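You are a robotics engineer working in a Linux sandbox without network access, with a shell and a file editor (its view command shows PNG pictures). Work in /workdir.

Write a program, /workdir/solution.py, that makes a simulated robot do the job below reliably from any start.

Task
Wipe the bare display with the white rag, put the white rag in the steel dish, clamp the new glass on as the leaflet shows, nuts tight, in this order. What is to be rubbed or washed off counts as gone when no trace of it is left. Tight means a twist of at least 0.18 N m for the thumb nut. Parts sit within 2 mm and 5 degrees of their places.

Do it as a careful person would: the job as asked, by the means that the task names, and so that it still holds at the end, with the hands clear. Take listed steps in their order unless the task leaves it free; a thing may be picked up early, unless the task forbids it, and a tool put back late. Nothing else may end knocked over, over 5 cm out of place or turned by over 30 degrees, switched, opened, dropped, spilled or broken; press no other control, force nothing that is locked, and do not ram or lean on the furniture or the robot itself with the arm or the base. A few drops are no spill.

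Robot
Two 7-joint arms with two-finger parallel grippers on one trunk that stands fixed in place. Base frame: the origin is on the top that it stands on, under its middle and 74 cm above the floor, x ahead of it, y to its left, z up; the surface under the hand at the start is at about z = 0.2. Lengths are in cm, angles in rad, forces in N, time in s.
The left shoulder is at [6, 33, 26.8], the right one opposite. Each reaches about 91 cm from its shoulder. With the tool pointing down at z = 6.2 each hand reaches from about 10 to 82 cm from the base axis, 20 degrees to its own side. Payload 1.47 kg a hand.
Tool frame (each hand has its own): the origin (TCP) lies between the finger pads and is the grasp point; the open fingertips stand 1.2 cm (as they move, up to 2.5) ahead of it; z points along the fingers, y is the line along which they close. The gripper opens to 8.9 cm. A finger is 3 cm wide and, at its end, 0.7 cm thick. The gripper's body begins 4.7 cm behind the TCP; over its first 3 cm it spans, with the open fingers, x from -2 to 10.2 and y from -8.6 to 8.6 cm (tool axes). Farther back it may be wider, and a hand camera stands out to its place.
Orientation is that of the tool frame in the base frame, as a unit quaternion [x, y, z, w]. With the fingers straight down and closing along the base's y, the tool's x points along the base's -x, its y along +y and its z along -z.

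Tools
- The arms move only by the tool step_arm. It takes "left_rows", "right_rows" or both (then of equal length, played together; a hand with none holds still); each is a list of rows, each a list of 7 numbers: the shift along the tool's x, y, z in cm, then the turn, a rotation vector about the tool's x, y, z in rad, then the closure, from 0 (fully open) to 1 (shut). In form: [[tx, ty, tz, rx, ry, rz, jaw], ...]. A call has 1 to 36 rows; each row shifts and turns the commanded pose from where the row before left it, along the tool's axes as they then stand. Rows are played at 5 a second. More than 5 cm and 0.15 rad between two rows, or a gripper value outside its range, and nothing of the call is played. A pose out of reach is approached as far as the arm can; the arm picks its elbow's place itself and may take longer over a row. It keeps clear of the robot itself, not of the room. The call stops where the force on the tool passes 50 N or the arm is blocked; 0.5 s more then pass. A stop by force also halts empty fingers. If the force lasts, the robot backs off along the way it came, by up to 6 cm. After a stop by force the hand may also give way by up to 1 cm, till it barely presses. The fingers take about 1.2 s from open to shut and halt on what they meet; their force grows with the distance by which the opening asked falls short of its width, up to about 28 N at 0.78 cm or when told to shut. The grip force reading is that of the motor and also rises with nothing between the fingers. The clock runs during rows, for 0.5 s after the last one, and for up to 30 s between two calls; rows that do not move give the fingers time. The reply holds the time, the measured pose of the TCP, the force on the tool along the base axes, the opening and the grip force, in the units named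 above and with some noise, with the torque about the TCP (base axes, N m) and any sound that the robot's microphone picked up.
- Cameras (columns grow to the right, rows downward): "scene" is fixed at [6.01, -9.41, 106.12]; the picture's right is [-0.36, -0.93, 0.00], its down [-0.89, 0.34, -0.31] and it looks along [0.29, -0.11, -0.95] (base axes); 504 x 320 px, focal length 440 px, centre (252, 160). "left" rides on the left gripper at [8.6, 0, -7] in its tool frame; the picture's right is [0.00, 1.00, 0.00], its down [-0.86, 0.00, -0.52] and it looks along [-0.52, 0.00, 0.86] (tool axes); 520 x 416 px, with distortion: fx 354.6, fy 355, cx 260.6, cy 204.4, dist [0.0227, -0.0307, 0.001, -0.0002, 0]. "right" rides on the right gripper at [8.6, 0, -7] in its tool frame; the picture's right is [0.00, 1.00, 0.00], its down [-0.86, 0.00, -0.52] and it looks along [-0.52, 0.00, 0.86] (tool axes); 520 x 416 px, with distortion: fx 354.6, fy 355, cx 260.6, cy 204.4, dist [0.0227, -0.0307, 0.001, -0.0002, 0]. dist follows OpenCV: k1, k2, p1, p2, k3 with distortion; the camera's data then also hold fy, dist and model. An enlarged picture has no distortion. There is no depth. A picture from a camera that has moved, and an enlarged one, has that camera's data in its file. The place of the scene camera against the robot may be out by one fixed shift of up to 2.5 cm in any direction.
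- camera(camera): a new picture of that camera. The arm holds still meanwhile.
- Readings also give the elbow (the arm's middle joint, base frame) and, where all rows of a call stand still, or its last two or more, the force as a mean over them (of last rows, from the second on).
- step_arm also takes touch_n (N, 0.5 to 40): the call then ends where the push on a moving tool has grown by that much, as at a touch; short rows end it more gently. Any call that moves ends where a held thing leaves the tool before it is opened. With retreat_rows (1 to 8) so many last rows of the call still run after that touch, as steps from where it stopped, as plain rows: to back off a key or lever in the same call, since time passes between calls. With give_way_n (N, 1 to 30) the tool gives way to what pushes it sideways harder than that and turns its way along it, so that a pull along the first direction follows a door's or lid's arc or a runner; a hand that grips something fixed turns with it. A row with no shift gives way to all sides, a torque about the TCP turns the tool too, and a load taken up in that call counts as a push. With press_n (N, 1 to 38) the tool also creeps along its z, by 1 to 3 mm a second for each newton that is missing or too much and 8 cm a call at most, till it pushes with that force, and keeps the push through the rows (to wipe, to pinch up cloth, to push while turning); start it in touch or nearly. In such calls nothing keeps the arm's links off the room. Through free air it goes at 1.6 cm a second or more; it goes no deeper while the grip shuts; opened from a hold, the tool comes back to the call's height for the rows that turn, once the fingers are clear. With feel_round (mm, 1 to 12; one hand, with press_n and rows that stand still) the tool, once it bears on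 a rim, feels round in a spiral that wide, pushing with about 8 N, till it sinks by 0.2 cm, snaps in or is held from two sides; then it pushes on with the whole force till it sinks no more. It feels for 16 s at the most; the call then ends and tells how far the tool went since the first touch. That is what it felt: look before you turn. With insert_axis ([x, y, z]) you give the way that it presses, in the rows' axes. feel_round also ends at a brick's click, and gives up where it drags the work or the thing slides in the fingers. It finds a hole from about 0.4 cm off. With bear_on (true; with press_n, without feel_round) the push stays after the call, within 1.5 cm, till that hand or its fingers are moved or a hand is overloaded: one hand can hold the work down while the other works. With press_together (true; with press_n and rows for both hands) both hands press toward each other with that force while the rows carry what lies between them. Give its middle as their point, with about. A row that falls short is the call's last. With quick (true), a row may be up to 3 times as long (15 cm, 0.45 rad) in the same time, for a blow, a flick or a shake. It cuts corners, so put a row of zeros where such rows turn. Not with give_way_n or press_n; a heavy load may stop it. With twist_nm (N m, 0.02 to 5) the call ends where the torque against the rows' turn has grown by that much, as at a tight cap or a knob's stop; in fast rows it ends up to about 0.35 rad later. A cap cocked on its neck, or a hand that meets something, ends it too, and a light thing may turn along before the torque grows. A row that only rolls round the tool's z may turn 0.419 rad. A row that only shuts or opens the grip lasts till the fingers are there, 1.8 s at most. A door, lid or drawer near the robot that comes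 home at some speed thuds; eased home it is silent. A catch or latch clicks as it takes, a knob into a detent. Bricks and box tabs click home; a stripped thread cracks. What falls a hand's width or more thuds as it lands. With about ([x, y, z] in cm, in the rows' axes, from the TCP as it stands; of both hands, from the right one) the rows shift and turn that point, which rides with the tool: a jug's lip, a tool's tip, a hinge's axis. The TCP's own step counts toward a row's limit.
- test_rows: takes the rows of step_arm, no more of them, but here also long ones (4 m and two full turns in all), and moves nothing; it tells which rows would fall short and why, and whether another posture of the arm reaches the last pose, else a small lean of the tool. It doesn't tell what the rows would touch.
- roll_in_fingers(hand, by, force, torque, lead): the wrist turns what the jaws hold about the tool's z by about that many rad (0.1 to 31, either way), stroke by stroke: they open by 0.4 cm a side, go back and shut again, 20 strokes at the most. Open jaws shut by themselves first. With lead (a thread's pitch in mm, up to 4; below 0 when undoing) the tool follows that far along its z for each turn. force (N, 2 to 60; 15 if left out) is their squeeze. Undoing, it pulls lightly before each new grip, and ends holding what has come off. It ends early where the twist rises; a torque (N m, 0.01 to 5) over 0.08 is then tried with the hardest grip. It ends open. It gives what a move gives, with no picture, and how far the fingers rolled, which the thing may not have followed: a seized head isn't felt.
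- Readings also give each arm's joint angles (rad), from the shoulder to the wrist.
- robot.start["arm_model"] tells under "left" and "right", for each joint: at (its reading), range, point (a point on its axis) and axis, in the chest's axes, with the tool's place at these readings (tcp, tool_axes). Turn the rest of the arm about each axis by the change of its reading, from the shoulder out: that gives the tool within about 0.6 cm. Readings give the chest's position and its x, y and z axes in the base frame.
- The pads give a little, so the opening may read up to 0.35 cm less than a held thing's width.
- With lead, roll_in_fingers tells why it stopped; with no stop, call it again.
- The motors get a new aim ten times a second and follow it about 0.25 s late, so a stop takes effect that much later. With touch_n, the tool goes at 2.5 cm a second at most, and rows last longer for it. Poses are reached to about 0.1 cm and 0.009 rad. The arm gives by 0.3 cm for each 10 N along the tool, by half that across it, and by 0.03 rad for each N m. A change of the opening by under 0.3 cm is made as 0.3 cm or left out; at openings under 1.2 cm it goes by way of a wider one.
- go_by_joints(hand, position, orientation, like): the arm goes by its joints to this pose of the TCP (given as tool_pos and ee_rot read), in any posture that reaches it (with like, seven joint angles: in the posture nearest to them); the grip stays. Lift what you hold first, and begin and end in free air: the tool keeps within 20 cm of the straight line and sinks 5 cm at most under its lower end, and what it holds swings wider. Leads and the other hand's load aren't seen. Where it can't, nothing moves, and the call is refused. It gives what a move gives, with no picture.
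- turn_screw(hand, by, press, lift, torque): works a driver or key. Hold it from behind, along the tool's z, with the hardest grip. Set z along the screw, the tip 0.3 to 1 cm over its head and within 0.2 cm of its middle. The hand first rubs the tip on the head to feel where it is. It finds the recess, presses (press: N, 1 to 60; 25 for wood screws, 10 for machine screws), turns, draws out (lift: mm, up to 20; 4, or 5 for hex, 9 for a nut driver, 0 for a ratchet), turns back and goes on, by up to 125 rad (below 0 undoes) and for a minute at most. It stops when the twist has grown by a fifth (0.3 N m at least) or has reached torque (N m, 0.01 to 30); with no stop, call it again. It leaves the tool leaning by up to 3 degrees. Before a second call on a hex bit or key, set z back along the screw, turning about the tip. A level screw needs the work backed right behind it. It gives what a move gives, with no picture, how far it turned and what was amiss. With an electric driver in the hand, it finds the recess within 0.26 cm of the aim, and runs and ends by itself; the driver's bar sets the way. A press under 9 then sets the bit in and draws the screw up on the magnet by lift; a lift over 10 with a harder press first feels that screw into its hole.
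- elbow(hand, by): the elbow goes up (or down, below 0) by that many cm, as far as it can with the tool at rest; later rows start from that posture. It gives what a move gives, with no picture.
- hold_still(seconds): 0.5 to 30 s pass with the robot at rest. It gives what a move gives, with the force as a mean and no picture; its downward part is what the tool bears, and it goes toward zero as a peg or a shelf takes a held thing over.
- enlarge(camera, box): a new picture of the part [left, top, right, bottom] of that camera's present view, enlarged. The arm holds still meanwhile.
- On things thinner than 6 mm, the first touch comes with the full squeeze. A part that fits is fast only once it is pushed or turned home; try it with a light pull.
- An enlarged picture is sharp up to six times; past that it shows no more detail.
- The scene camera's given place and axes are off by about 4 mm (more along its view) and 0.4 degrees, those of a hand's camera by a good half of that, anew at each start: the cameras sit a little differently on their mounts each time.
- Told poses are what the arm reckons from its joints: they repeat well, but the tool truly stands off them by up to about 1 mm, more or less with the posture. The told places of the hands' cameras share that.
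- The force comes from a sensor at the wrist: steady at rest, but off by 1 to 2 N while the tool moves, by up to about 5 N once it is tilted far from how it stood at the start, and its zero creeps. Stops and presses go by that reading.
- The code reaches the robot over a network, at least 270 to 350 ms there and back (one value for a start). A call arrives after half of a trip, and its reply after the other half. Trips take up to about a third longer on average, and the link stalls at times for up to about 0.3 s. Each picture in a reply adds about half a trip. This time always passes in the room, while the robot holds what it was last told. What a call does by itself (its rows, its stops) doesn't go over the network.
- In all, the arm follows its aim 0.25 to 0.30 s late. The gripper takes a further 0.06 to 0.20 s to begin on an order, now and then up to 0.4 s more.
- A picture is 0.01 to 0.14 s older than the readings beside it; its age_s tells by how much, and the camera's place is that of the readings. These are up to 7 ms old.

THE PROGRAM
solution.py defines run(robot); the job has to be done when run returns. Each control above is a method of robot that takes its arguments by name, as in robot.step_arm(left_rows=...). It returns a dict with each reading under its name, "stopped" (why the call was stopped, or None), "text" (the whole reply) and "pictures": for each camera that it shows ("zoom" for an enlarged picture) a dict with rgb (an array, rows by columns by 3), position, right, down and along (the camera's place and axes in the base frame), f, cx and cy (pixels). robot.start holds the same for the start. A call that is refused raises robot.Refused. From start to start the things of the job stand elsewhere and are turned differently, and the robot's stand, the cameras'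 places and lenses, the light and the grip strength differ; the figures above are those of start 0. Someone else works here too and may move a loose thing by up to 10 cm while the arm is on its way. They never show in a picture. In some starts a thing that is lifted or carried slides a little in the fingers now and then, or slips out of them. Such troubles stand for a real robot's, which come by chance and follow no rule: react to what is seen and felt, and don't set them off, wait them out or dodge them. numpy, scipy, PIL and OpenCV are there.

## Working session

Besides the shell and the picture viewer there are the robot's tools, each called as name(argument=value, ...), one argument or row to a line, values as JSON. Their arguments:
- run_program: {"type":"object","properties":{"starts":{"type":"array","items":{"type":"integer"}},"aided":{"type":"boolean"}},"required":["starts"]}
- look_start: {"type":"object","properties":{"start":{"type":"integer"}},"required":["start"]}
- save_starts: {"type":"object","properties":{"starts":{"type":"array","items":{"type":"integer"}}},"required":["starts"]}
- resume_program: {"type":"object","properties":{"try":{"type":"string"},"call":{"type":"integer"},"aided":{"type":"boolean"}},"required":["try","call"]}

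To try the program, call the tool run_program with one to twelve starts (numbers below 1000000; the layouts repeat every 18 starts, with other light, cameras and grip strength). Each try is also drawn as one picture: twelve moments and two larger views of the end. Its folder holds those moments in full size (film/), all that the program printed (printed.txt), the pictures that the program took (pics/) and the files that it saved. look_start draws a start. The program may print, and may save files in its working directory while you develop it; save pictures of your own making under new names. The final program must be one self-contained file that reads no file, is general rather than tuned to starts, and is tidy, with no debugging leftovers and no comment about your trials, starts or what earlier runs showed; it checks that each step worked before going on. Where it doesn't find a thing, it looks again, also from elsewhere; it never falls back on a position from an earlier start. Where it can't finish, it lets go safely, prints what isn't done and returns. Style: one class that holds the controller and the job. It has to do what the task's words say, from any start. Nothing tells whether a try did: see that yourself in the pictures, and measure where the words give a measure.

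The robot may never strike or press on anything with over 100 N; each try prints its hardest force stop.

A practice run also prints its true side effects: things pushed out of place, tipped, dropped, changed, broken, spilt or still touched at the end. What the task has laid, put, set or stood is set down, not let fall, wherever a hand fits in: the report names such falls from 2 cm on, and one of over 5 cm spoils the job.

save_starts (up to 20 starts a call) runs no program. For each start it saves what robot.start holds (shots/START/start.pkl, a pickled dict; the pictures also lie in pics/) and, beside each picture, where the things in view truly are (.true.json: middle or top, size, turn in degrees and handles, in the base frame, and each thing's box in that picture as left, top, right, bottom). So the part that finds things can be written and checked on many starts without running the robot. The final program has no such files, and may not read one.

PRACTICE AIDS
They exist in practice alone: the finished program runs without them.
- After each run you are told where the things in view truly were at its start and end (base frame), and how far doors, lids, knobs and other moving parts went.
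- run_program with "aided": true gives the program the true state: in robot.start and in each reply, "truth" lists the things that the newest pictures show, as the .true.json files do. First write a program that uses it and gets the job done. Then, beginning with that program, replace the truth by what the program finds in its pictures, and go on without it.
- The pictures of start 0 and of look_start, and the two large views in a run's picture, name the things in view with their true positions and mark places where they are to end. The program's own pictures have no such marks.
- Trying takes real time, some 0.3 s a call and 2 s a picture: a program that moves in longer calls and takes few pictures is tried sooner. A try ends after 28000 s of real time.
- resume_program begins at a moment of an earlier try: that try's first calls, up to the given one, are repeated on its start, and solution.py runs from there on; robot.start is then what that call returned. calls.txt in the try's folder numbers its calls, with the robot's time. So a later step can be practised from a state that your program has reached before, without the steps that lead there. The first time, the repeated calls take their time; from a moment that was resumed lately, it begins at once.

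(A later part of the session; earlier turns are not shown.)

View /workdir/dev/m.png

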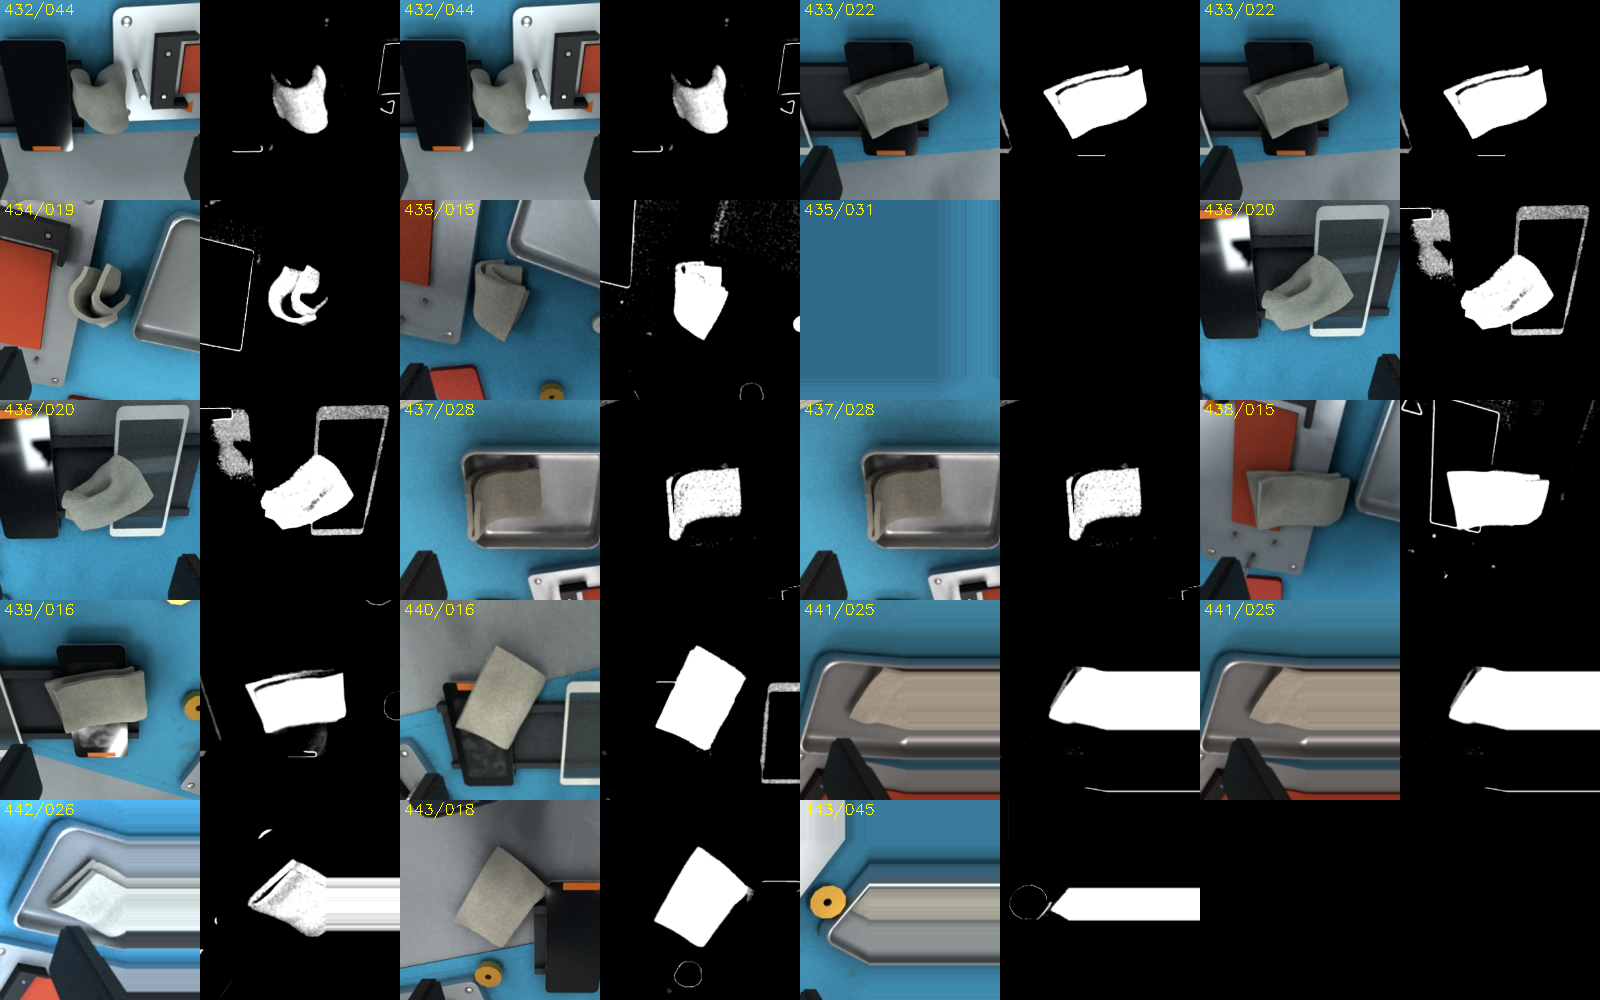

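View /workdir/dev/m2.png

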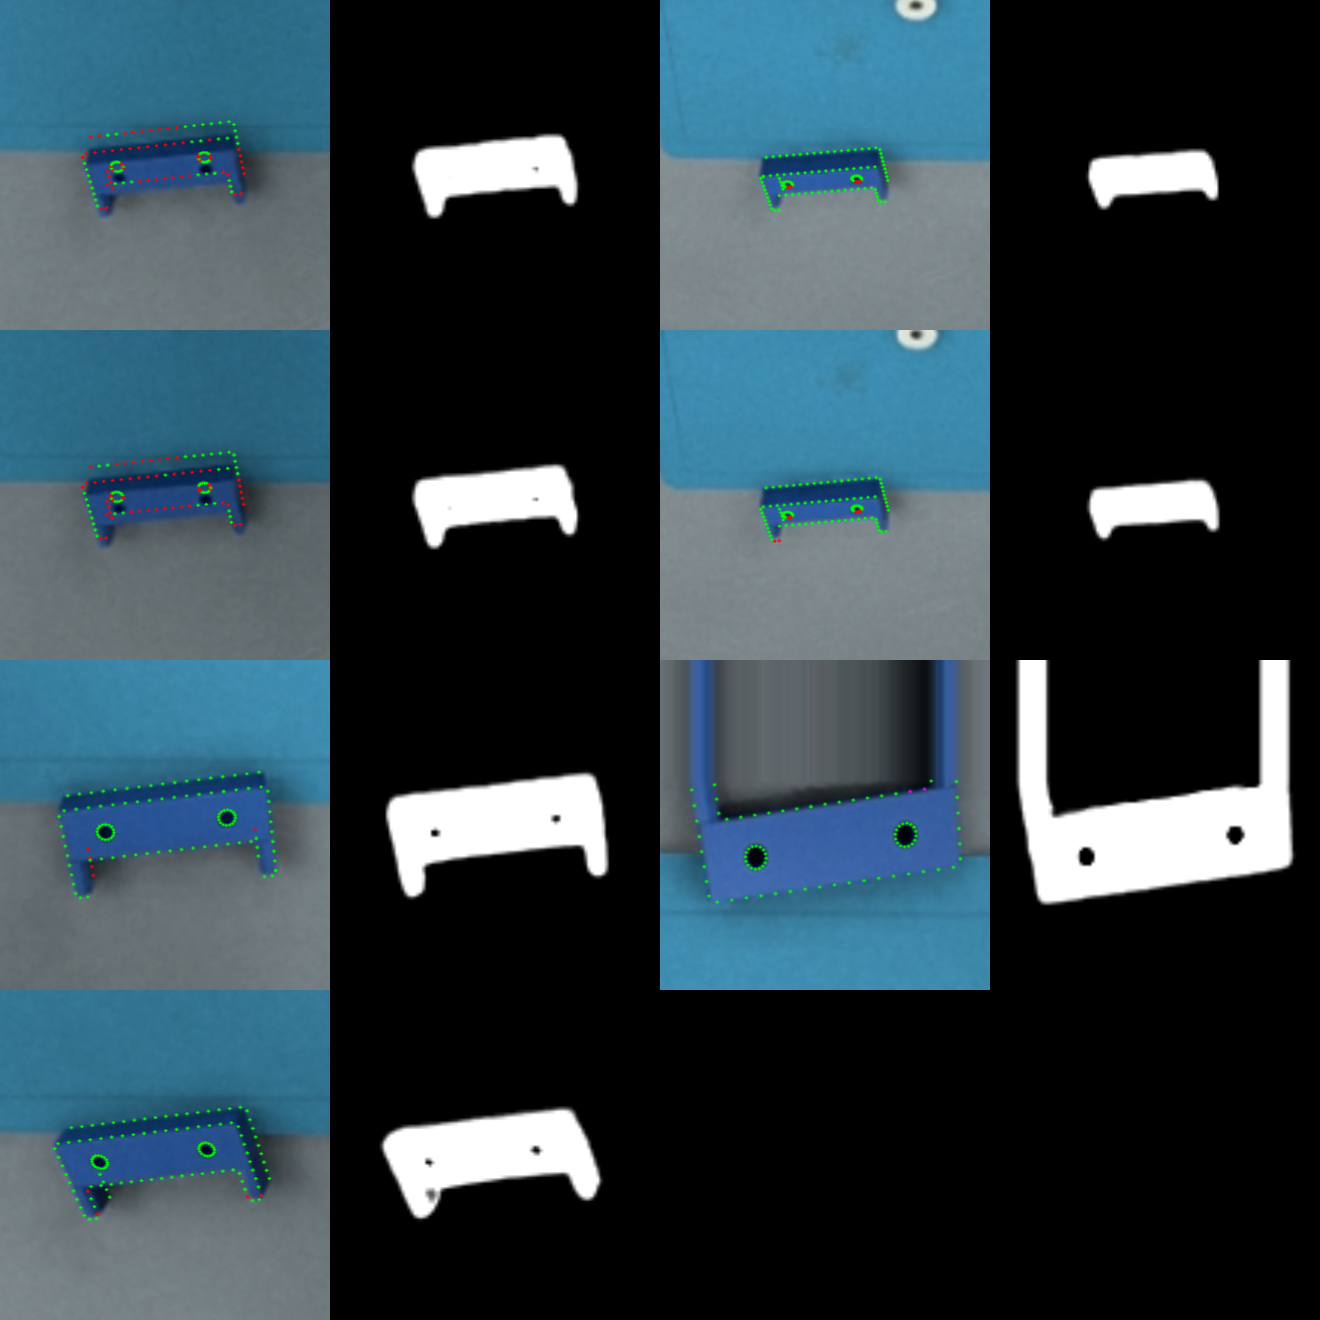

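```bash
cd /workdir && wc -l src/*.py && cat dev/build.sh && cat src/a_head.py src/b_geom.py
```

```text
   45 src/a_head.py
   93 src/b_geom.py
   99 src/b_parts.py
  364 src/b_sight.py
  313 src/c_motion.py
  198 src/d_vision.py
  202 src/e_plan.py
  174 src/f_handle.py
  177 src/g_job.py
 1665 total
# build.sh [final | dev ["steps to skip"] ["{drops}"] | resume STATEFILE ["skip"] ["{drops}"]]
cd /workdir; cat src/*.py > dev/job.py
base() { cat dev/job.py; echo; echo "import sys,pickle,time,os; J=Record()"; sed -e '1,3d' -e 's/a,b,c=J.sightings,J.held_pose,J.fit/G=globals(); a,b,c=G["sightings"],G["held_pose"],G["fit"]/' -e 's/J.sightings,J.held_pose,J.fit=sightings,held_pose,fit/G.update(sightings=sightings,held_pose=held_pose,fit=fit)/' dev/harness.py; }
case "$1" in
 final) cp dev/job.py solution.py;;
 dev) { base; echo "def run(robot):"; echo "    j=make(robot); j.skip=\"$2\".split(); j.drops=dict($3)"; echo "    j.run()"; } > solution.py;;
 resume) { base; python3 dev/resume.py "$2" "$3" "$4"; } > solution.py;;
esac
python3 -c "import ast;ast.parse(open('/workdir/solution.py').read())"
"""Wipe a phone display, put the rag away and clamp a new cover glass onto the display.

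Lengths are in cm and angles in rad. Poses are 4 x 4 matrices in the base frame. A part's own
frame lies in the middle of its underside, x along its length. The jig's frame lies in the
middle of its red bed, x toward the fixed black guide.
"""
import itertools
from types import SimpleNamespace as Record

import cv2
import numpy as np
from scipy.ndimage import distance_transform_edt
from scipy.spatial.transform import Rotation

HANDS = ("left", "right")

# The robot. An arm is "upright" (wrist nearer to the shoulder than the tool, long reach) or
# "folded" (wrist beyond the tool), which lets it work close to its own column.
ARMS = (("right", "folded"), ("left", "upright"), ("right", "upright"))
FULL_OPENING = 8.89
FINGER_BACK = ((0, 0), (0.2, 0.7), (0.4, 1.4), (0.65, 2.1), (0.9, 3), (2, 4.5), (3.4, 7))  # thickening, height
COLUMN_RADIUS = 7.5
HAND_BODY = ([(x, y, -4.7) for x in (4, 6, 8, 10.2) for y in (-2, 0, 2)] + [(-2, y, -4.7) for y in range(-8, 9, 2)]
             + [(-4, y, z) for y in (-3, 0, 3) for z in range(-20, -7, 2)])
RIGHTING = Record(start=0.15, swing=1.37)   # a toppled thing is taken with this slant and turned by this much at most
HOVER = 9.8             # height of the TCP at which fingers and load pass over the studs
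WALL_FROM_JIG = 62.0    # free room to the right of the jig
STOCK = Record(from_jig=26.0, height=10.0)  # the back of the bench, which the wrist stays over or in front of
PARKING = {ARMS[0]: (14.0, -57.0, 11.0), ARMS[1]: (28.0, 48.0, 22.0), ARMS[2]: (28.0, -56.0, 30.0)}

# The bench.
MAT = 0.2                           # height of the blue mat over the table
MAT_TINT = np.array([-0.70, 0.19])  # its log(red / green) and log(blue / green) in white light
BENCH = (0.0, -86.0, 66.0, 44.0)    # the part of the table that is searched: x, y to x, y
LOOKOUTS = ((34.0, 0.0, 32.0), (34.0, 23.0, 32.0), (35.0, -46.0, 32.0), (35.0, -22.0, 32.0))
MORE_LOOKOUTS = ((30.0, -62.0, 26.0), (44.0, -58.0, 28.0), (22.0, -8.0, 24.0), (42.0, 8.0, 28.0))
LEVELS = np.arange(MAT, 5.1, 0.8)   # heights at which a thing is sought once it has fallen or been moved
LEAFLET = Record(width=42.0, height=26.7, slope=np.radians(63))

# The jig.
JIG_TOP = 1.4
JIG_MARK = np.array([(x, y, 0.0) for x in (4.2, 4.6, 5.0) for y in (3.8, 4.1, 4.4)])  # its orange triangle
GUIDE_ALONG = 6.515
STUD = Record(along=9.6, tip=5.7, pitch_mm=1.0)
TIGHT_NUT = Record(seat=4.2, torque=0.27)


def wrap(angle):
    return (angle + np.pi) % (2 * np.pi) - np.pi


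def frame(position=(0, 0, 0), turn=(0, 0, 0)):
    """The pose with this position and rotation vector."""
    pose = np.eye(4)
    pose[:3, :3] = cv2.Rodrigues(np.array(turn, float))[0]
    pose[:3, 3] = position
    return pose


def level(x, y, z, heading=0.0):
    """The pose of something that lies flat."""
    return frame((x, y, z), (0, 0, heading))


def pointing_down(x, y, z, heading):
    """A tool pose with the fingers down and the hand's camera on the side of heading."""
    return level(x, y, z, heading) @ frame(turn=(np.pi, 0, 0))


def lifted(pose, by):
    return frame((0, 0, by)) @ pose


def at_height(pose, z):
    return lifted(pose, z - pose[2, 3])


def heading_of(pose):
    return float(np.arctan2(pose[1, 0], pose[0, 0]))


def flat(pose):
    return level(*pose[:3, 3], heading_of(pose))


def tilt_of(pose):
    return float(np.arccos(min(1.0, abs(pose[2, 2]))))


def turn_of(pose):
    return Rotation.from_matrix(pose[:3, :3]).as_rotvec()


def inverse(pose):
    return np.linalg.inv(pose)


def apply(pose, points):
    return np.asarray(points, float) @ pose[:3, :3].T + pose[:3, 3]


def apart(a, b):
    """The level distance between two poses."""
    return float(np.hypot(*(a[:2, 3] - b[:2, 3])))


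def distance_to(outline, points):
    """How far level points lie outside an outline; below zero within it."""
    corners = np.reshape(outline, (-1, 2))
    sides = np.roll(corners, -1, 0) - corners
    ways = points[..., None, :] - corners
    share = np.clip((ways * sides).sum(-1) / np.maximum((sides ** 2).sum(-1), 1e-9), 0, 1)
    distance = np.linalg.norm(ways - share[..., None] * sides, axis=-1).min(-1)
    crosses = (ways[..., 1] < 0) != (ways[..., 1] < sides[:, 1])
    ahead = (ways[..., 0] * sides[:, 1] < ways[..., 1] * sides[:, 0]) == (sides[:, 1] > 0)
    return np.where((crosses & ahead).sum(-1) % 2, -distance, distance)


def fingertip(opening):
    """How far the fingertips stand ahead of the TCP; they swing on links of 5.5 cm."""
    return np.sqrt(5.5 ** 2 - (3.5465 - (FULL_OPENING - opening) / 2) ** 2) - 3.004


def mounted(view, mount):
    """The camera's true pose, given how it sits off its told place on the tool."""
    return view.tool @ mount @ inverse(view.tool) @ view.told


def project(view, points, camera=None):
    """The pixels at which points of the base frame are seen."""
    seen = apply(inverse(view.camera if camera is None else camera), points)
    depth = np.maximum(seen[..., 2], 0.1)
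    x, y = seen[..., 0] / depth, seen[..., 1] / depth
    k1, k2, p1, p2, k3 = view.lens
    r = np.minimum(x * x + y * y, 1.2)
    scale = 1 + r * (k1 + r * (k2 + r * k3))
    bent = [x * scale + 2 * p1 * x * y + p2 * (r + 2 * x * x), y * scale + p1 * (r + 2 * y * y) + 2 * p2 * x * y]
    return np.stack(bent, -1) * view.focal + view.centre
```

```bash
cd /workdir && cat src/b_parts.py
```

```text
# ---------------------------------------------------------------------- the parts


def slab(length, width, radius=0.0, x=0.0):
    """The corners of a rounded rectangle, anticlockwise."""
    corners = []
    for quarter, (sx, sy) in enumerate(((1, 1), (-1, 1), (-1, -1), (1, -1))):
        for angle in (quarter + np.linspace(0, 1, 5 if radius else 1)) * np.pi / 2:
            corners.append((x + sx * (length / 2 - radius) + radius * np.cos(angle),
                            sy * (width / 2 - radius) + radius * np.sin(angle)))
    return np.array(corners)


def disc(diameter, x=0.0, y=0.0, sides=32):
    angles = np.arange(sides) * 2 * np.pi / sides
    return np.c_[np.cos(angles), np.sin(angles)] * diameter / 2 / np.cos(np.pi / sides) + (x, y)


def bore(diameter, x=0.0, y=0.0):
    return disc(diameter, x, y, 16)[::-1]


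def edge_points(polygons, z):
    """Points on polygons at height z, each with the direction that leads out of its polygon."""
    points, normals = [], []
    for corners in polygons:
        for start, side in zip(corners, np.roll(corners, -1, 0) - corners):
            length = np.linalg.norm(side)
            count = int(np.ceil(length / 0.4))
            points += [(*(start + side * (step + 0.5) / count), z) for step in range(count)]
            normals += [(side[1] / length, -side[0] / length, 0.0)] * count
    return np.reshape(points, (-1, 3)), np.reshape(normals, (-1, 3))


def make_faces(outline, height, wall, marks=(), collar=()):
    """A thing's edges on its top and on its underside, where a collar may stand out."""
    faces = []
    for rim, end, faint in ((height, height, ()), (height - wall, 0.0, collar)):
        parts = [edge_points([outline], rim), edge_points(marks, end), edge_points(faint, end)]
        part = np.repeat(range(3), [len(points) for points, _ in parts])
        points, normals = (np.concatenate(column) for column in zip(*parts))
        faces.append(Record(points=points, normals=normals, rim=part == 0, faint=part == 2, z=rim))
    return faces


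def make_kind(name, colour, outline, height, marks=(), wall=None, collar=(), **more):
    """What is known of one kind of thing.

    To see it: marks, further edges on its faces; wall, how far down its sides reach; patches, the colours
    and shapes by which it is found; channels, the mixes of red, green and blue that show its edges;
    period, the turn after which it looks the same (0 if it is round); rests, the height at which it lies;
    falls, the turns in which it can come to rest after a fall; sure, the merit from which a sighting counts;
    borne, the share of its edges that must show after a fall; squeezed, its other shape in the fingers.
    To handle it: solids, what the fingers must keep clear of; held, its width between them; squeeze, how much
    further they are told to shut; bite, how far over its underside their tips stay; offsets, how far off its
    middle it may be taken, the best first; entry, the height at which it meets the jig; home, the height
    under which it has gone in; seat, the height at which it ends.
    """
    size, wall = (*np.ptp(outline, axis=0), height), height if wall is None else wall
    kind = Record(name=name, size=size, wall=wall, faces=make_faces(outline, height, wall, marks, collar),
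                  middle=frame((0, 0, height - wall / 2)), patches=[(colour, [outline, *marks])],
                  channels=np.eye(3), period=np.pi, rests=MAT, falls=(), sure=1.4, borne=0.72, squeezed=None,
                  soft=False, solids=[(outline, height)], held=size[1], squeeze=0.6,
                  offsets=(0.0, 1.3, -1.3, 2.6, -2.6))
    vars(kind).update(more)
    return kind


PHONE = slab(12.4, 5.7, 0.6)
TAB = slab(0.6, 3.04, x=-5.77)
FORK = np.array([(-1.62, -3.4), (1.62, -3.4), (1.62, -2.88), (0.26, -2.88),
                 (0.26, 2.88), (1.62, 2.88), (1.62, 3.4), (-1.62, 3.4)])

BED = make_kind("jig", "red", slab(11.2, 4.6), 0.4, wall=0.0, rests=JIG_TOP, channels=np.array([[1.0], [-1], [0]]))
RAG, SPREAD_RAG = (make_kind("rag", "cloth", outline, height, period=period, bite=bite, soft=True, sure=1.6,
                             held=0.95, squeeze=0.95, offsets=(0.0,))
                   for outline, height, period, bite in ((disc(5.4), 2.2, 0, 0.6), (slab(8.0, 6.4), 1.0, np.pi, 0.15)))
DISH = make_kind("dish", "grey", slab(12.5, 10.0, 1.3), 2.2, sure=1.1, borne=0.45,
                 solids=[(slab(12.5, 10.0), 0.4)] + [(slab(12.5, 0.8) + (0, y), 2.2) for y in (-4.6, 4.6)]
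                 + [(slab(0.8, 10.0, x=x), 2.2) for x in (-5.85, 5.85)])
GUIDE = make_kind("end guide", "blue", FORK, 1.2, [bore(0.55, -0.69, y) for y in (-2, 2)], period=2 * np.pi,
                  falls=[(0, np.pi / 2, 0), (0, -np.pi / 2, 0)], sure=1.2, bite=0.3, offsets=(0.0,),
                  entry=2.6, home=1.8, seat=JIG_TOP)
DISPLAY = make_kind("display", "black", PHONE, 0.3, [TAB], patches=[("black", [PHONE]), ("orange", [TAB])],
                    period=2 * np.pi, rests=1.3, sure=1.05, bite=-0.18, entry=2.6, home=2.25, seat=1.8)
GLASS = make_kind("glass", "white", PHONE, 0.2, [slab(10.4, 5.08)[::-1]], rests=1.3, bite=-0.27,
                  entry=2.6, home=2.47, seat=2.1)
PAD = make_kind("pad", "red", slab(12.2, 5.5, 0.6), 0.75, borne=0.6, bite=0.15, entry=2.6, home=2.44, seat=2.27,
                squeezed=make_kind("pad", "red", slab(12.2, 5.35, 0.6), 0.75))
PLATE = make_kind("pressure plate", "dark", slab(22.0, 5.0), 0.8, [bore(0.74, x) for x in (-STUD.along, STUD.along)],
                  squeeze=0.9, bite=0.15, offsets=(2.4, -2.4, 4.0, -4.0, 5.5, -5.5, 7.0, -7.0),
                  entry=STUD.tip, home=3.3, seat=2.9)
WASHER = make_kind("washer", "white", disc(2.0), 0.5, [bore(0.67)], period=0, sure=1.35, bite=0.0,
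                   offsets=(0.0, 0.7, -0.7), entry=STUD.tip, home=4.1, seat=3.7)
NUT = make_kind("nut", "brass", disc(2.74), 1.4, [bore(0.62)], wall=0.9, collar=[disc(1.4, sides=16)], period=0,
                falls=[(np.pi, 0, 0)] + [(x, y, 0) for x, y in disc(np.pi, sides=8) * np.cos(np.pi / 8)],
                sure=1.1, borne=0.3, held=2.7, bite=0.3, offsets=(0.0, 0.7, -0.7), entry=STUD.tip, home=5.2, seat=4.8)
```

```bash
cd /workdir && cat src/b_sight.py
```

```text
# ---------------------------------------------------------------------- pictures


def ramp(value, low, high):
    return np.clip((value - low) / (high - low), 0, 1)


def sample(image, pixels):
    """The image's values at these pixels; 0 outside."""
    flat = np.asarray(pixels, np.float32)
    if flat.ndim != 3:
        flat = flat.reshape(-1, 1, 2)
    values = np.concatenate([cv2.remap(image, flat[first:first + 30000], None, cv2.INTER_LINEAR)
                             for first in range(0, len(flat), 30000)])
    return values.reshape(np.shape(pixels)[:-1] + image.shape[2:])


def tints(rgb):
    """log(red / green), log(blue / green) and log(green) of each pixel."""
    red, green, blue = np.log(cv2.GaussianBlur(rgb, (0, 0), 0.8) + 4).transpose(2, 0, 1)
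    return red - green, blue - green, green


def colour_cast(rgb):
    """The camera's tint, judged by the mat; None if too little of the mat shows."""
    red, blue, green = tints(rgb)
    mat = (red < -0.4) & (blue > 0) & (blue < 0.42) & (green > 3.5)
    return np.array([np.median(red[mat]), np.median(blue[mat])]) - MAT_TINT if mat.mean() > 0.15 else None


def colour_maps(view):
    """For each colour by which things are told apart, how much each pixel has of it (0 to 1)."""
    red, blue, green = tints(view.rgb)
    red, blue = red - np.float32(view.cast[0]), blue - np.float32(view.cast[1])
    small = cv2.resize(np.where(view.free > 0, green, np.median(green)), None, fx=0.25, fy=0.25)
    ground = cv2.medianBlur((small * 40).astype(np.uint8), 41).astype(np.float32) / 40
    light = green - cv2.resize(ground, green.shape[::-1])
    span = int(np.clip(2.5 * view.focal[0] / view.camera[2, 3], 15, 70)) | 1
    shade = green - cv2.resize(cv2.morphologyEx(small, cv2.MORPH_CLOSE, np.ones((span, span))), green.shape[::-1])
    grey = ramp(np.hypot(red, blue), 0.5, 0.25)
    azure = ramp(blue + 0.27 * red, 0.08, 0.2)
    return {"red": ramp(red, 0.35, 0.7) * ramp(blue, -0.85, -0.6),
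            "brass": ramp(blue, -0.35, -0.6) * ramp(red, 0.7, 0.55),
            "orange": ramp(red, 0.3, 0.55) * ramp(blue, -0.5, -0.75),
            "blue": azure * ramp(light, -1.6, -1.2),
            "mat": ramp(red, -0.3, -0.55) * (1 - azure),
            "grey": grey * ramp(light, -0.9, -0.5),
            "cloth": grey * ramp(red - blue, 0.04, 0.11) * ramp(light, -0.9, -0.5),
            "white": grey * ramp(light, 0.0, 0.3),
            "dark": grey * ramp(shade, -0.35, -0.75),
            "black": ramp(shade, -0.8, -1.5)}


def hide(view, points):
    """Take what a solid with these corners covers out of the view."""
    ahead = apply(inverse(view.camera), points)[:, 2] > 1.0
    if ahead.sum() > 2:
        pixels = np.clip(project(view, np.asarray(points)[ahead]), -5000, 5000)
        cv2.fillConvexPoly(view.free, cv2.convexHull(pixels.astype(np.int32)), 0.0)


def from_above(views, colour, z, window, cell):
    """A colour's map on the level z, merged from the views. What none of them shows is filled in."""
    x, y = np.meshgrid(np.arange(window[0], window[2], cell), np.arange(window[1], window[3], cell))
    points = np.stack([x, y, np.full_like(x, z)], -1)
    total, weights = np.zeros(x.shape, np.float32), np.zeros(x.shape, np.float32)
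    for view in views:
        pixels = project(view, points)
        distance = np.linalg.norm(points - view.camera[:3, 3], axis=-1)
        weight = (sample(view.free, pixels) > 0.99) * (40 / distance).astype(np.float32) ** 8
        total += weight * sample(view.colours[colour], pixels)
        weights += weight
    nearest = distance_transform_edt(weights == 0, return_distances=False, return_indices=True)
    return (total / np.maximum(weights, 1e-6))[tuple(nearest)]


def stencil(polygons, heading, cell):
    """A filter that gives the mean just inside a shape less the mean just outside it."""
    half = int((max(np.linalg.norm(corners, axis=1).max() for corners in polygons) + 1) / cell)
    fine = np.zeros((4 * (2 * half + 1),) * 2, np.uint8)
    turn = level(0, 0, 0, heading)[:2, :2]
    cv2.fillPoly(fine, [np.round(((corners @ turn.T / cell + half) * 4 + 1.5) * 8).astype(np.int32)
                        for corners in polygons], 1, shift=3)
    bands = []
    for region, start, end in ((fine, 0.04, 0.7), (1 - fine, 0.15, 0.7)):
        depth = cv2.distanceTransform(region, cv2.DIST_L2, 3) * cell / 4
        band = cv2.resize(((depth > start) & (depth < end)).astype(np.float32), None, fx=0.25, fy=0.25,
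                          interpolation=cv2.INTER_AREA)
        bands.append(band / band.sum())
    return bands[0] - bands[1]


def matches(views, patches, z, headings, window, cell, most):
    """The level poses at which coloured shapes match the views best, as (score, pose)."""
    maps = [from_above(views, colour, z, window, cell) for colour, _ in patches]
    best, turns = np.full(maps[0].shape, -1.0, np.float32), np.zeros(maps[0].shape)
    for heading in headings:
        score = sum(cv2.filter2D(value, -1, stencil(polygons, heading, cell), borderType=cv2.BORDER_REPLICATE)
                    for value, (_, polygons) in zip(maps, patches)) / len(patches)
        turns[score > best] = heading
        best = np.maximum(best, score)
    found = []
    for _ in range(most):
        row, column = np.unravel_index(best.argmax(), best.shape)
        found.append((float(best[row, column]),
                      level(window[0] + column * cell, window[1] + row * cell, z, turns[row, column])))
        cv2.circle(best, (int(column), int(row)), int(1.8 / cell), -1.0, -1)
    return found


def visible_edges(view, faces, pose):
    """The points of a thing's edges that the camera sees, their pixels, and the way into the thing from there.

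    Where a side shows, its far edge is the outline and its near edge a crease, which is fainter.
    """
    eye = apply(inverse(pose), view.camera[:3, 3])
    face, other = faces if eye[2] > (faces[0].z + faces[1].z) / 2 else faces[::-1]
    points, normals, wall = face.points.copy(), face.normals, face.z - other.z
    lean = ((eye - points) * normals).sum(1) / np.linalg.norm(eye - points, axis=1)
    side = lean * abs(wall) * pixels_per_cm(view, pose) * face.rim
    crease = side > 2.5
    points[(side > 0) & ~crease, 2] -= wall
    points, normals = np.r_[points, points[crease] - (0, 0, wall)], np.r_[normals, normals[crease]]
    pixels = project(view, apply(pose, points))
    along = project(view, apply(pose, points + np.cross((0, 0, np.copysign(0.01, wall)), normals))) - pixels
    return Record(points=points, pixels=pixels, crease=np.r_[crease | face.faint, np.zeros(crease.sum(), bool)],
                  across=along[:, ::-1] * (1, -1) / np.linalg.norm(along, axis=1, keepdims=True))


def pixels_per_cm(view, pose):
    return view.focal[0] / max(apply(inverse(view.camera), pose[:3, 3])[2], 3.0)


def best_of(views, kind, pose, moves, blur):
    """Of the pose's variants, the one whose edges lie on the most edges of the pictures."""
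    poses, merits = pose @ np.array(moves), 0
    for view in views:
        edges = visible_edges(view, kind.faces, pose)
        sigma = max(1.0, blur * pixels_per_cm(view, pose))
        smooth = cv2.GaussianBlur(view.rgb, (0, 0), sigma)
        scale = sigma * 2.5 / (smooth.mean(2, keepdims=True) + 15) * view.free[..., None]
        right, down = (cv2.Sobel(smooth, -1, dx, 1 - dx, scale=1 / 8) * scale for dx in (1, 0))
        pixels = project(view, edges.points @ poses[:, :3, :3].transpose(0, 2, 1) + poses[:, None, :3, 3])
        step = sample(right, pixels) * edges.across[:, :1] + sample(down, pixels) * edges.across[:, 1:]
        step = np.linalg.norm(step, axis=-1)
        merits += step / (step + 0.4) @ np.where(edges.crease, 0.5, 1.0)
    return poses[merits.argmax()]


def find_edges(view, kind, pose, reach):
    """Look across each model edge for the picture's edge, up to reach cm away."""
    edges = visible_edges(view, kind.faces, pose)
    pixels, across = edges.pixels, edges.across
    reach = max(1.5, reach * pixels_per_cm(view, pose))
    offsets = np.arange(-np.ceil(reach) - 2, np.ceil(reach) + 2.1, 0.5)
    lines = pixels[:, None] + offsets[None, :, None] * across[:, None]
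    aside = across[:, None, ::-1] * (1, -1)
    profile = sum(sample(view.smooth, lines + shift * aside) for shift in (-1.5, 0, 1.5)) / 3
    step = np.linalg.norm((profile[:, 4:] - profile[:, :-4]) @ kind.channels, axis=-1)
    step /= profile.mean((1, 2))[:, None] + 15
    offsets = offsets[2:-2]
    peak = (step[:, 1:-1] >= step[:, :-2]) & (step[:, 1:-1] > step[:, 2:])
    merit = peak * np.sqrt(step[:, 1:-1]) * np.exp(-(offsets[1:-1] / reach) ** 2)
    rows, at = np.arange(len(pixels)), merit.argmax(1) + 1
    before, top, after = (step[rows, at + shift] for shift in (-1, 0, 1))
    edges.offset = offsets[at] + 0.25 * (before - after) / np.minimum(before - 2 * top + after, -1e-6)
    edges.found = pixels + edges.offset[:, None] * across
    edges.seen = sample(view.free, lines).min(1) > 0.99
    edges.weight = edges.seen * (merit.max(1) > 0) * ramp(top, 0.04, 0.25) * np.where(edges.crease, 0.4, 1.0)
    return edges


def misfit(view, pose, edges, camera=None):
    return ((project(view, apply(pose, edges.points), camera) - edges.found) * edges.across).sum(1)


def adjust(errors, weights, values, spread, slack):
    """Robust least squares for values that are expected within spread of zero."""
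    for _ in range(3):
        error = errors(values)
        slopes = np.transpose([(errors(values + 1e-4 * unit) - error) / 1e-4 for unit in np.eye(len(values))])
        weight = weights / (1 + (error / slack) ** 2) ** 2 / slack ** 2 / 4
        values = values - np.linalg.solve(slopes.T * weight @ slopes + np.diag(spread ** -2.0),
                                          slopes.T @ (weight * error) + values / spread ** 2)
    return values


def fit(views, kind, guess, spread, start=None):
    """Refine a thing's pose on the views' edges. spread: how far off the guess may be (x, y, z, turns).

    Returns the pose, the share of its edges in view and the share of those that the pictures bear out.
    """
    def pose_of(values):
        return guess @ frame(values[:3], values[3:])

    offset = np.eye(4) if start is None else inverse(guess) @ start
    values, scale = np.r_[offset[:3, 3], turn_of(offset)], pixels_per_cm(views[0], guess)
    for reach in (0.25, 0.15, 0.08, 0.05):
        edges = [find_edges(view, kind, pose_of(values), reach) for view in views]
        values = adjust(lambda v: np.concatenate([misfit(view, pose_of(v), e) for view, e in zip(views, edges)]),
                        np.concatenate([e.weight for e in edges]), values, np.array(spread),
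                        max(0.7, 0.5 * reach * scale))
    edges = [find_edges(view, kind, pose_of(values), 0.05) for view in views]
    seen = np.concatenate([e.seen[~e.crease] for e in edges])
    borne = np.concatenate([((e.weight > 0.2) & (np.abs(e.offset) < max(1.0, 0.05 * scale)))[~e.crease]
                            for e in edges])
    return Record(kind=kind, pose=pose_of(values), seen=seen.mean(), support=borne.sum() / max(seen.sum(), 1))


def mat_in(views):
    """The corners of the mat, the largest blue patch on the bench."""
    cell = 0.25
    count, labels = cv2.connectedComponents((from_above(views, "mat", MAT, BENCH, cell) > 0.5).astype(np.uint8))
    if count < 2:
        raise RuntimeError("the mat was not found")
    mat = labels == 1 + np.bincount(labels.ravel())[1:].argmax()
    near, right, far, left = (cell * np.percentile(side[side.any(1)].argmax(1), 20)
                              for side in (mat, mat.T, mat[:, ::-1], mat.T[:, ::-1]))
    x0, y0, x1, y1 = np.add(BENCH, (near, right, -far, -left)) - cell / 2
    return np.array([(x0, y0), (x1, y0), (x1, y1), (x0, y1)])


def rags_in(views, window, z):
    """Patches of cloth of the rag's size, folded or spread."""
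    cloth = from_above(views, "cloth", z + 1.3, window, 0.2)
    mask = cv2.morphologyEx((cloth > 0.6).astype(np.uint8), cv2.MORPH_OPEN, np.ones((7, 7)))
    found = []
    for outline in cv2.findContours(mask, cv2.RETR_EXTERNAL, cv2.CHAIN_APPROX_NONE)[0]:
        middle, sides, degrees = cv2.minAreaRect(outline)
        area = cv2.contourArea(outline) * 0.2 ** 2
        if 12 < area < 75 and max(sides) * 0.2 < 13:
            pose = level(*(np.array(middle) * 0.2 + window[:2]), z, np.radians(degrees + 90 * (sides[1] > sides[0])))
            rim = apply(pose, np.c_[slab(max(sides) * 0.2, min(sides) * 0.2, 1.0), np.full(20, 1.3)])
            found.append(Record(kind=SPREAD_RAG if area > 31 else RAG, pose=pose, area=area,
                                score=cloth[cv2.fillPoly(0 * mask, [outline], 1) > 0].mean(),
                                support=area / np.prod(sides) / 0.2 ** 2,
                                seen=max(sample(view.free, project(view, rim)).mean() for view in views)))
    return [patch for patch in found if patch.seen > 0.7]


def sightings(views, kind, near=None, reach=None, most=1, any_turn=True):
    """The likeliest places of a kind of thing, anywhere on the bench or within reach of a pose."""
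    window, cell, z = BENCH, 0.2, kind.rests
    if near is not None:
        half = reach + np.hypot(*kind.size[:2]) / 2 + 1
        window, z = (*(near[:2, 3] - half), *(near[:2, 3] + half)), near[2, 3]
        cell = float(np.clip(half / 90, 0.06, 0.2))
    if kind.soft:
        return rags_in(views, window, z)
    step = 0.5 / max(kind.size)
    if not kind.period:
        headings = [0.0]
    else:
        headings = np.arange(0, kind.period, step) if any_turn else heading_of(near) + np.arange(-3, 4) * step
    found = []
    for score, pose in matches(views, kind.patches, z + kind.size[2], headings, window, cell, most):
        pose = at_height(pose, z)
        view = min(views, key=lambda v: 100 * (1 - find_edges(v, kind, pose, 0.1).seen.mean())
                   + np.linalg.norm(v.camera[:3, 3] - pose[:3, 3]))
        found.append(fit([view], kind, pose, (0.3, 0.3, 0.15, 0.02, 0.02, 0.1)))
        found[-1].score = score
    return found


def refound(view, kind, last):
    """A thing's pose by its edges alone, close to where it last was; for when glare hides its colour."""
    shifts = np.arange(-0.72, 0.73, 0.12)
    moves = [level(x, y, 0, turn) for x in shifts for y in shifts for turn in ((-0.03, 0, 0.03) if kind.period else (0,))]
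    return fit([view], kind, best_of([view], kind, last, moves, 0.08), (0.3, 0.3, 0.15, 0.02, 0.02, 0.05))


def contrast(views, kind, pose):
    """How much more of its colours a thing shows just inside its edges than just outside."""
    steps = []
    for view, (colour, polygons) in itertools.product(views, kind.patches):
        edges = visible_edges(view, make_faces(polygons[0], kind.size[2], kind.wall, polygons[1:]), pose)
        inside, outside = (sample(view.colours[colour], edges.pixels + depth * pixels_per_cm(view, pose) * edges.across)
                           for depth in (0.18, -0.35))
        steps.append((inside - outside)[~edges.crease].mean())
    return float(np.mean(steps))


def rough_poses(views, kind, near, taken):
    """Level poses at several heights about a place that match the views best, away from places that are taken."""
    half = 9 + np.hypot(*kind.size[:2]) / 2
    window, cell = (*(near[:2, 3] - half), *(near[:2, 3] + half)), min(0.2, kind.size[1] / 16)
    headings = np.arange(0, kind.period, 0.7 / kind.size[0]) if kind.period else [0.0]
    found = [(score, at_height(pose, z)) for z in LEVELS
             for score, pose in matches(views, kind.patches, z + kind.size[2], headings, window, cell, 1 + len(taken))
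             if score > 0.2 and all(apart(pose, other) > 2.5 for other in taken)]
    return [pose for _, pose in sorted(found, key=lambda match: 0.02 * apart(match[1], near) - match[0])[:4]]


def tumbled(views, kind, guess):
    """Sightings from a rough pose: one that is level, and some that may be aslant or toppled, which count for less."""
    chance, starts = np.random.default_rng(0), [(guess, 0.001, 0.0)]
    spread = np.array([0.4, 0.4, 0.5, 0.16, min(0.16, 1.2 / kind.size[0]), 0.06])
    for fall in ((0, 0, 0), *kind.falls):
        pose = guess @ kind.middle @ frame(turn=fall) @ inverse(kind.middle)
        for scale in (1.0, 1.0, 0.8, 0.6, 0.45, 0.3, 0.2, 0.12):
            moves = [frame(step[:3], step[3:]) for step in chance.normal(size=(400, 6)) * scale * spread]
            pose = best_of(views, kind, pose, [np.eye(4), *moves], (0.03 + 0.22 * scale) * min(1.0, kind.size[1] / 5))
        starts.append((pose, 0.05, 0.05))
    for start, play, doubt in starts:
        start = max((start, start @ level(0, 0, 0, np.pi)), key=lambda either: contrast(views, kind, either))
        seen = fit(views, kind, start, (0.3, 0.3, 0.3, play, play, 0.05))
        seen.score = contrast(views, kind, seen.pose) - doubt
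        yield seen


def face_of(views, pose):
    """The brightness of the display's face, 20 cells a cm. The darkest view counts, which removes glare."""
    x, y = np.meshgrid(np.arange(-5.2, 5.6, 0.05), np.arange(-2.5, 2.5, 0.05))
    faces = []
    for view in views:
        pixels = project(view, apply(refound(view, DISPLAY, pose).pose, np.stack([x, y, 0 * x + DISPLAY.size[2]], -1)))
        faces.append(np.where(sample(view.free, pixels) > 0.99, sample(view.rgb.mean(2), pixels), 255))
    return np.min([cv2.GaussianBlur(face.astype(np.float32), (0, 0), 3) for face in faces], 0)


def smear_left(before, after):
    """How much of the smear's mottled pattern still shows on the face where it shows most (0 to 1)."""
    plain = cv2.erode(((before < 90) & (after < 45)).astype(np.float32), np.ones((17, 17)))

    def mean(values, reach):
        return cv2.GaussianBlur(plain * values, (0, 0), reach)

    old, new = (face - mean(face, 4) / (mean(1, 4) + 1e-6) for face in (before, after))
    shared, whole, fresh = mean(old * new, 12), mean(old * old, 12), mean(new * new, 12)
    return float((np.maximum(shared, 0) ** 3 / (whole + 0.3 * whole.mean() + 0.01) ** 2 / (fresh + 0.01)).max())


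def held_pose(view, kind, expected):
    """How a thing sits between the fingers, where it may have slid or tipped."""
    about = frame((*apply(inverse(expected), view.tool[:3, 3])[:2], kind.size[2] / 2))
    rolls = (0,) if kind.period else (-0.24, -0.12, 0, 0.12, 0.24)
    pitches = np.arange(-8, 9) * min(0.05, 0.3 / kind.size[0])
    moves = [frame((x, 0, z)) @ about @ frame(turn=(roll, pitch, 0)) @ inverse(about)
             for x in np.arange(-1, 1.01, 0.1) for z in (-0.4, -0.2, 0, 0.2) for pitch in pitches for roll in rolls]
    spread = (0.5, 0.15, 0.15, 0.02 if kind.period else 0.1, 0.1, 0.02)
    found = [fit([view], kind, expected, spread, start) for start in (None, best_of([view], kind, expected, moves, 0.05))]
    return found[1] if found[1].support > found[0].support + 0.03 else found[0]


def calibrate(views, bed):
    """From views of the jig's bed from opposite sides: where it lies and how the camera sits on the hand."""
    def unpack(values):
        return bed @ level(values[0], values[1], 0, values[2]), frame(values[3:6], values[6:])

    def errors(values):
        pose, mount = unpack(values)
        return np.concatenate([misfit(view, pose, e, mounted(view, mount)) for view, e in zip(views, edges)])

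    values, spread = np.zeros(9), np.array([1.0, 1.0, 0.1, 0.3, 0.3, 0.3, 0.006, 0.006, 0.006])
    edges = [find_edges(view, BED, sightings([view], BED, bed, 2.0, any_turn=False)[0].pose, 0.05) for view in views]
    for slack in (20.0, 6.0, 2.0, 0.7):
        values = adjust(errors, np.concatenate([e.weight for e in edges]), values, spread, slack)
        for view in views:
            view.camera = mounted(view, unpack(values)[1])
        edges = [find_edges(view, BED, unpack(values)[0], min(0.4, slack / 10)) for view in views]
    agree = np.abs(errors(values))[np.concatenate([e.seen for e in edges])] < 1.5
    return *unpack(values), agree.mean()
```

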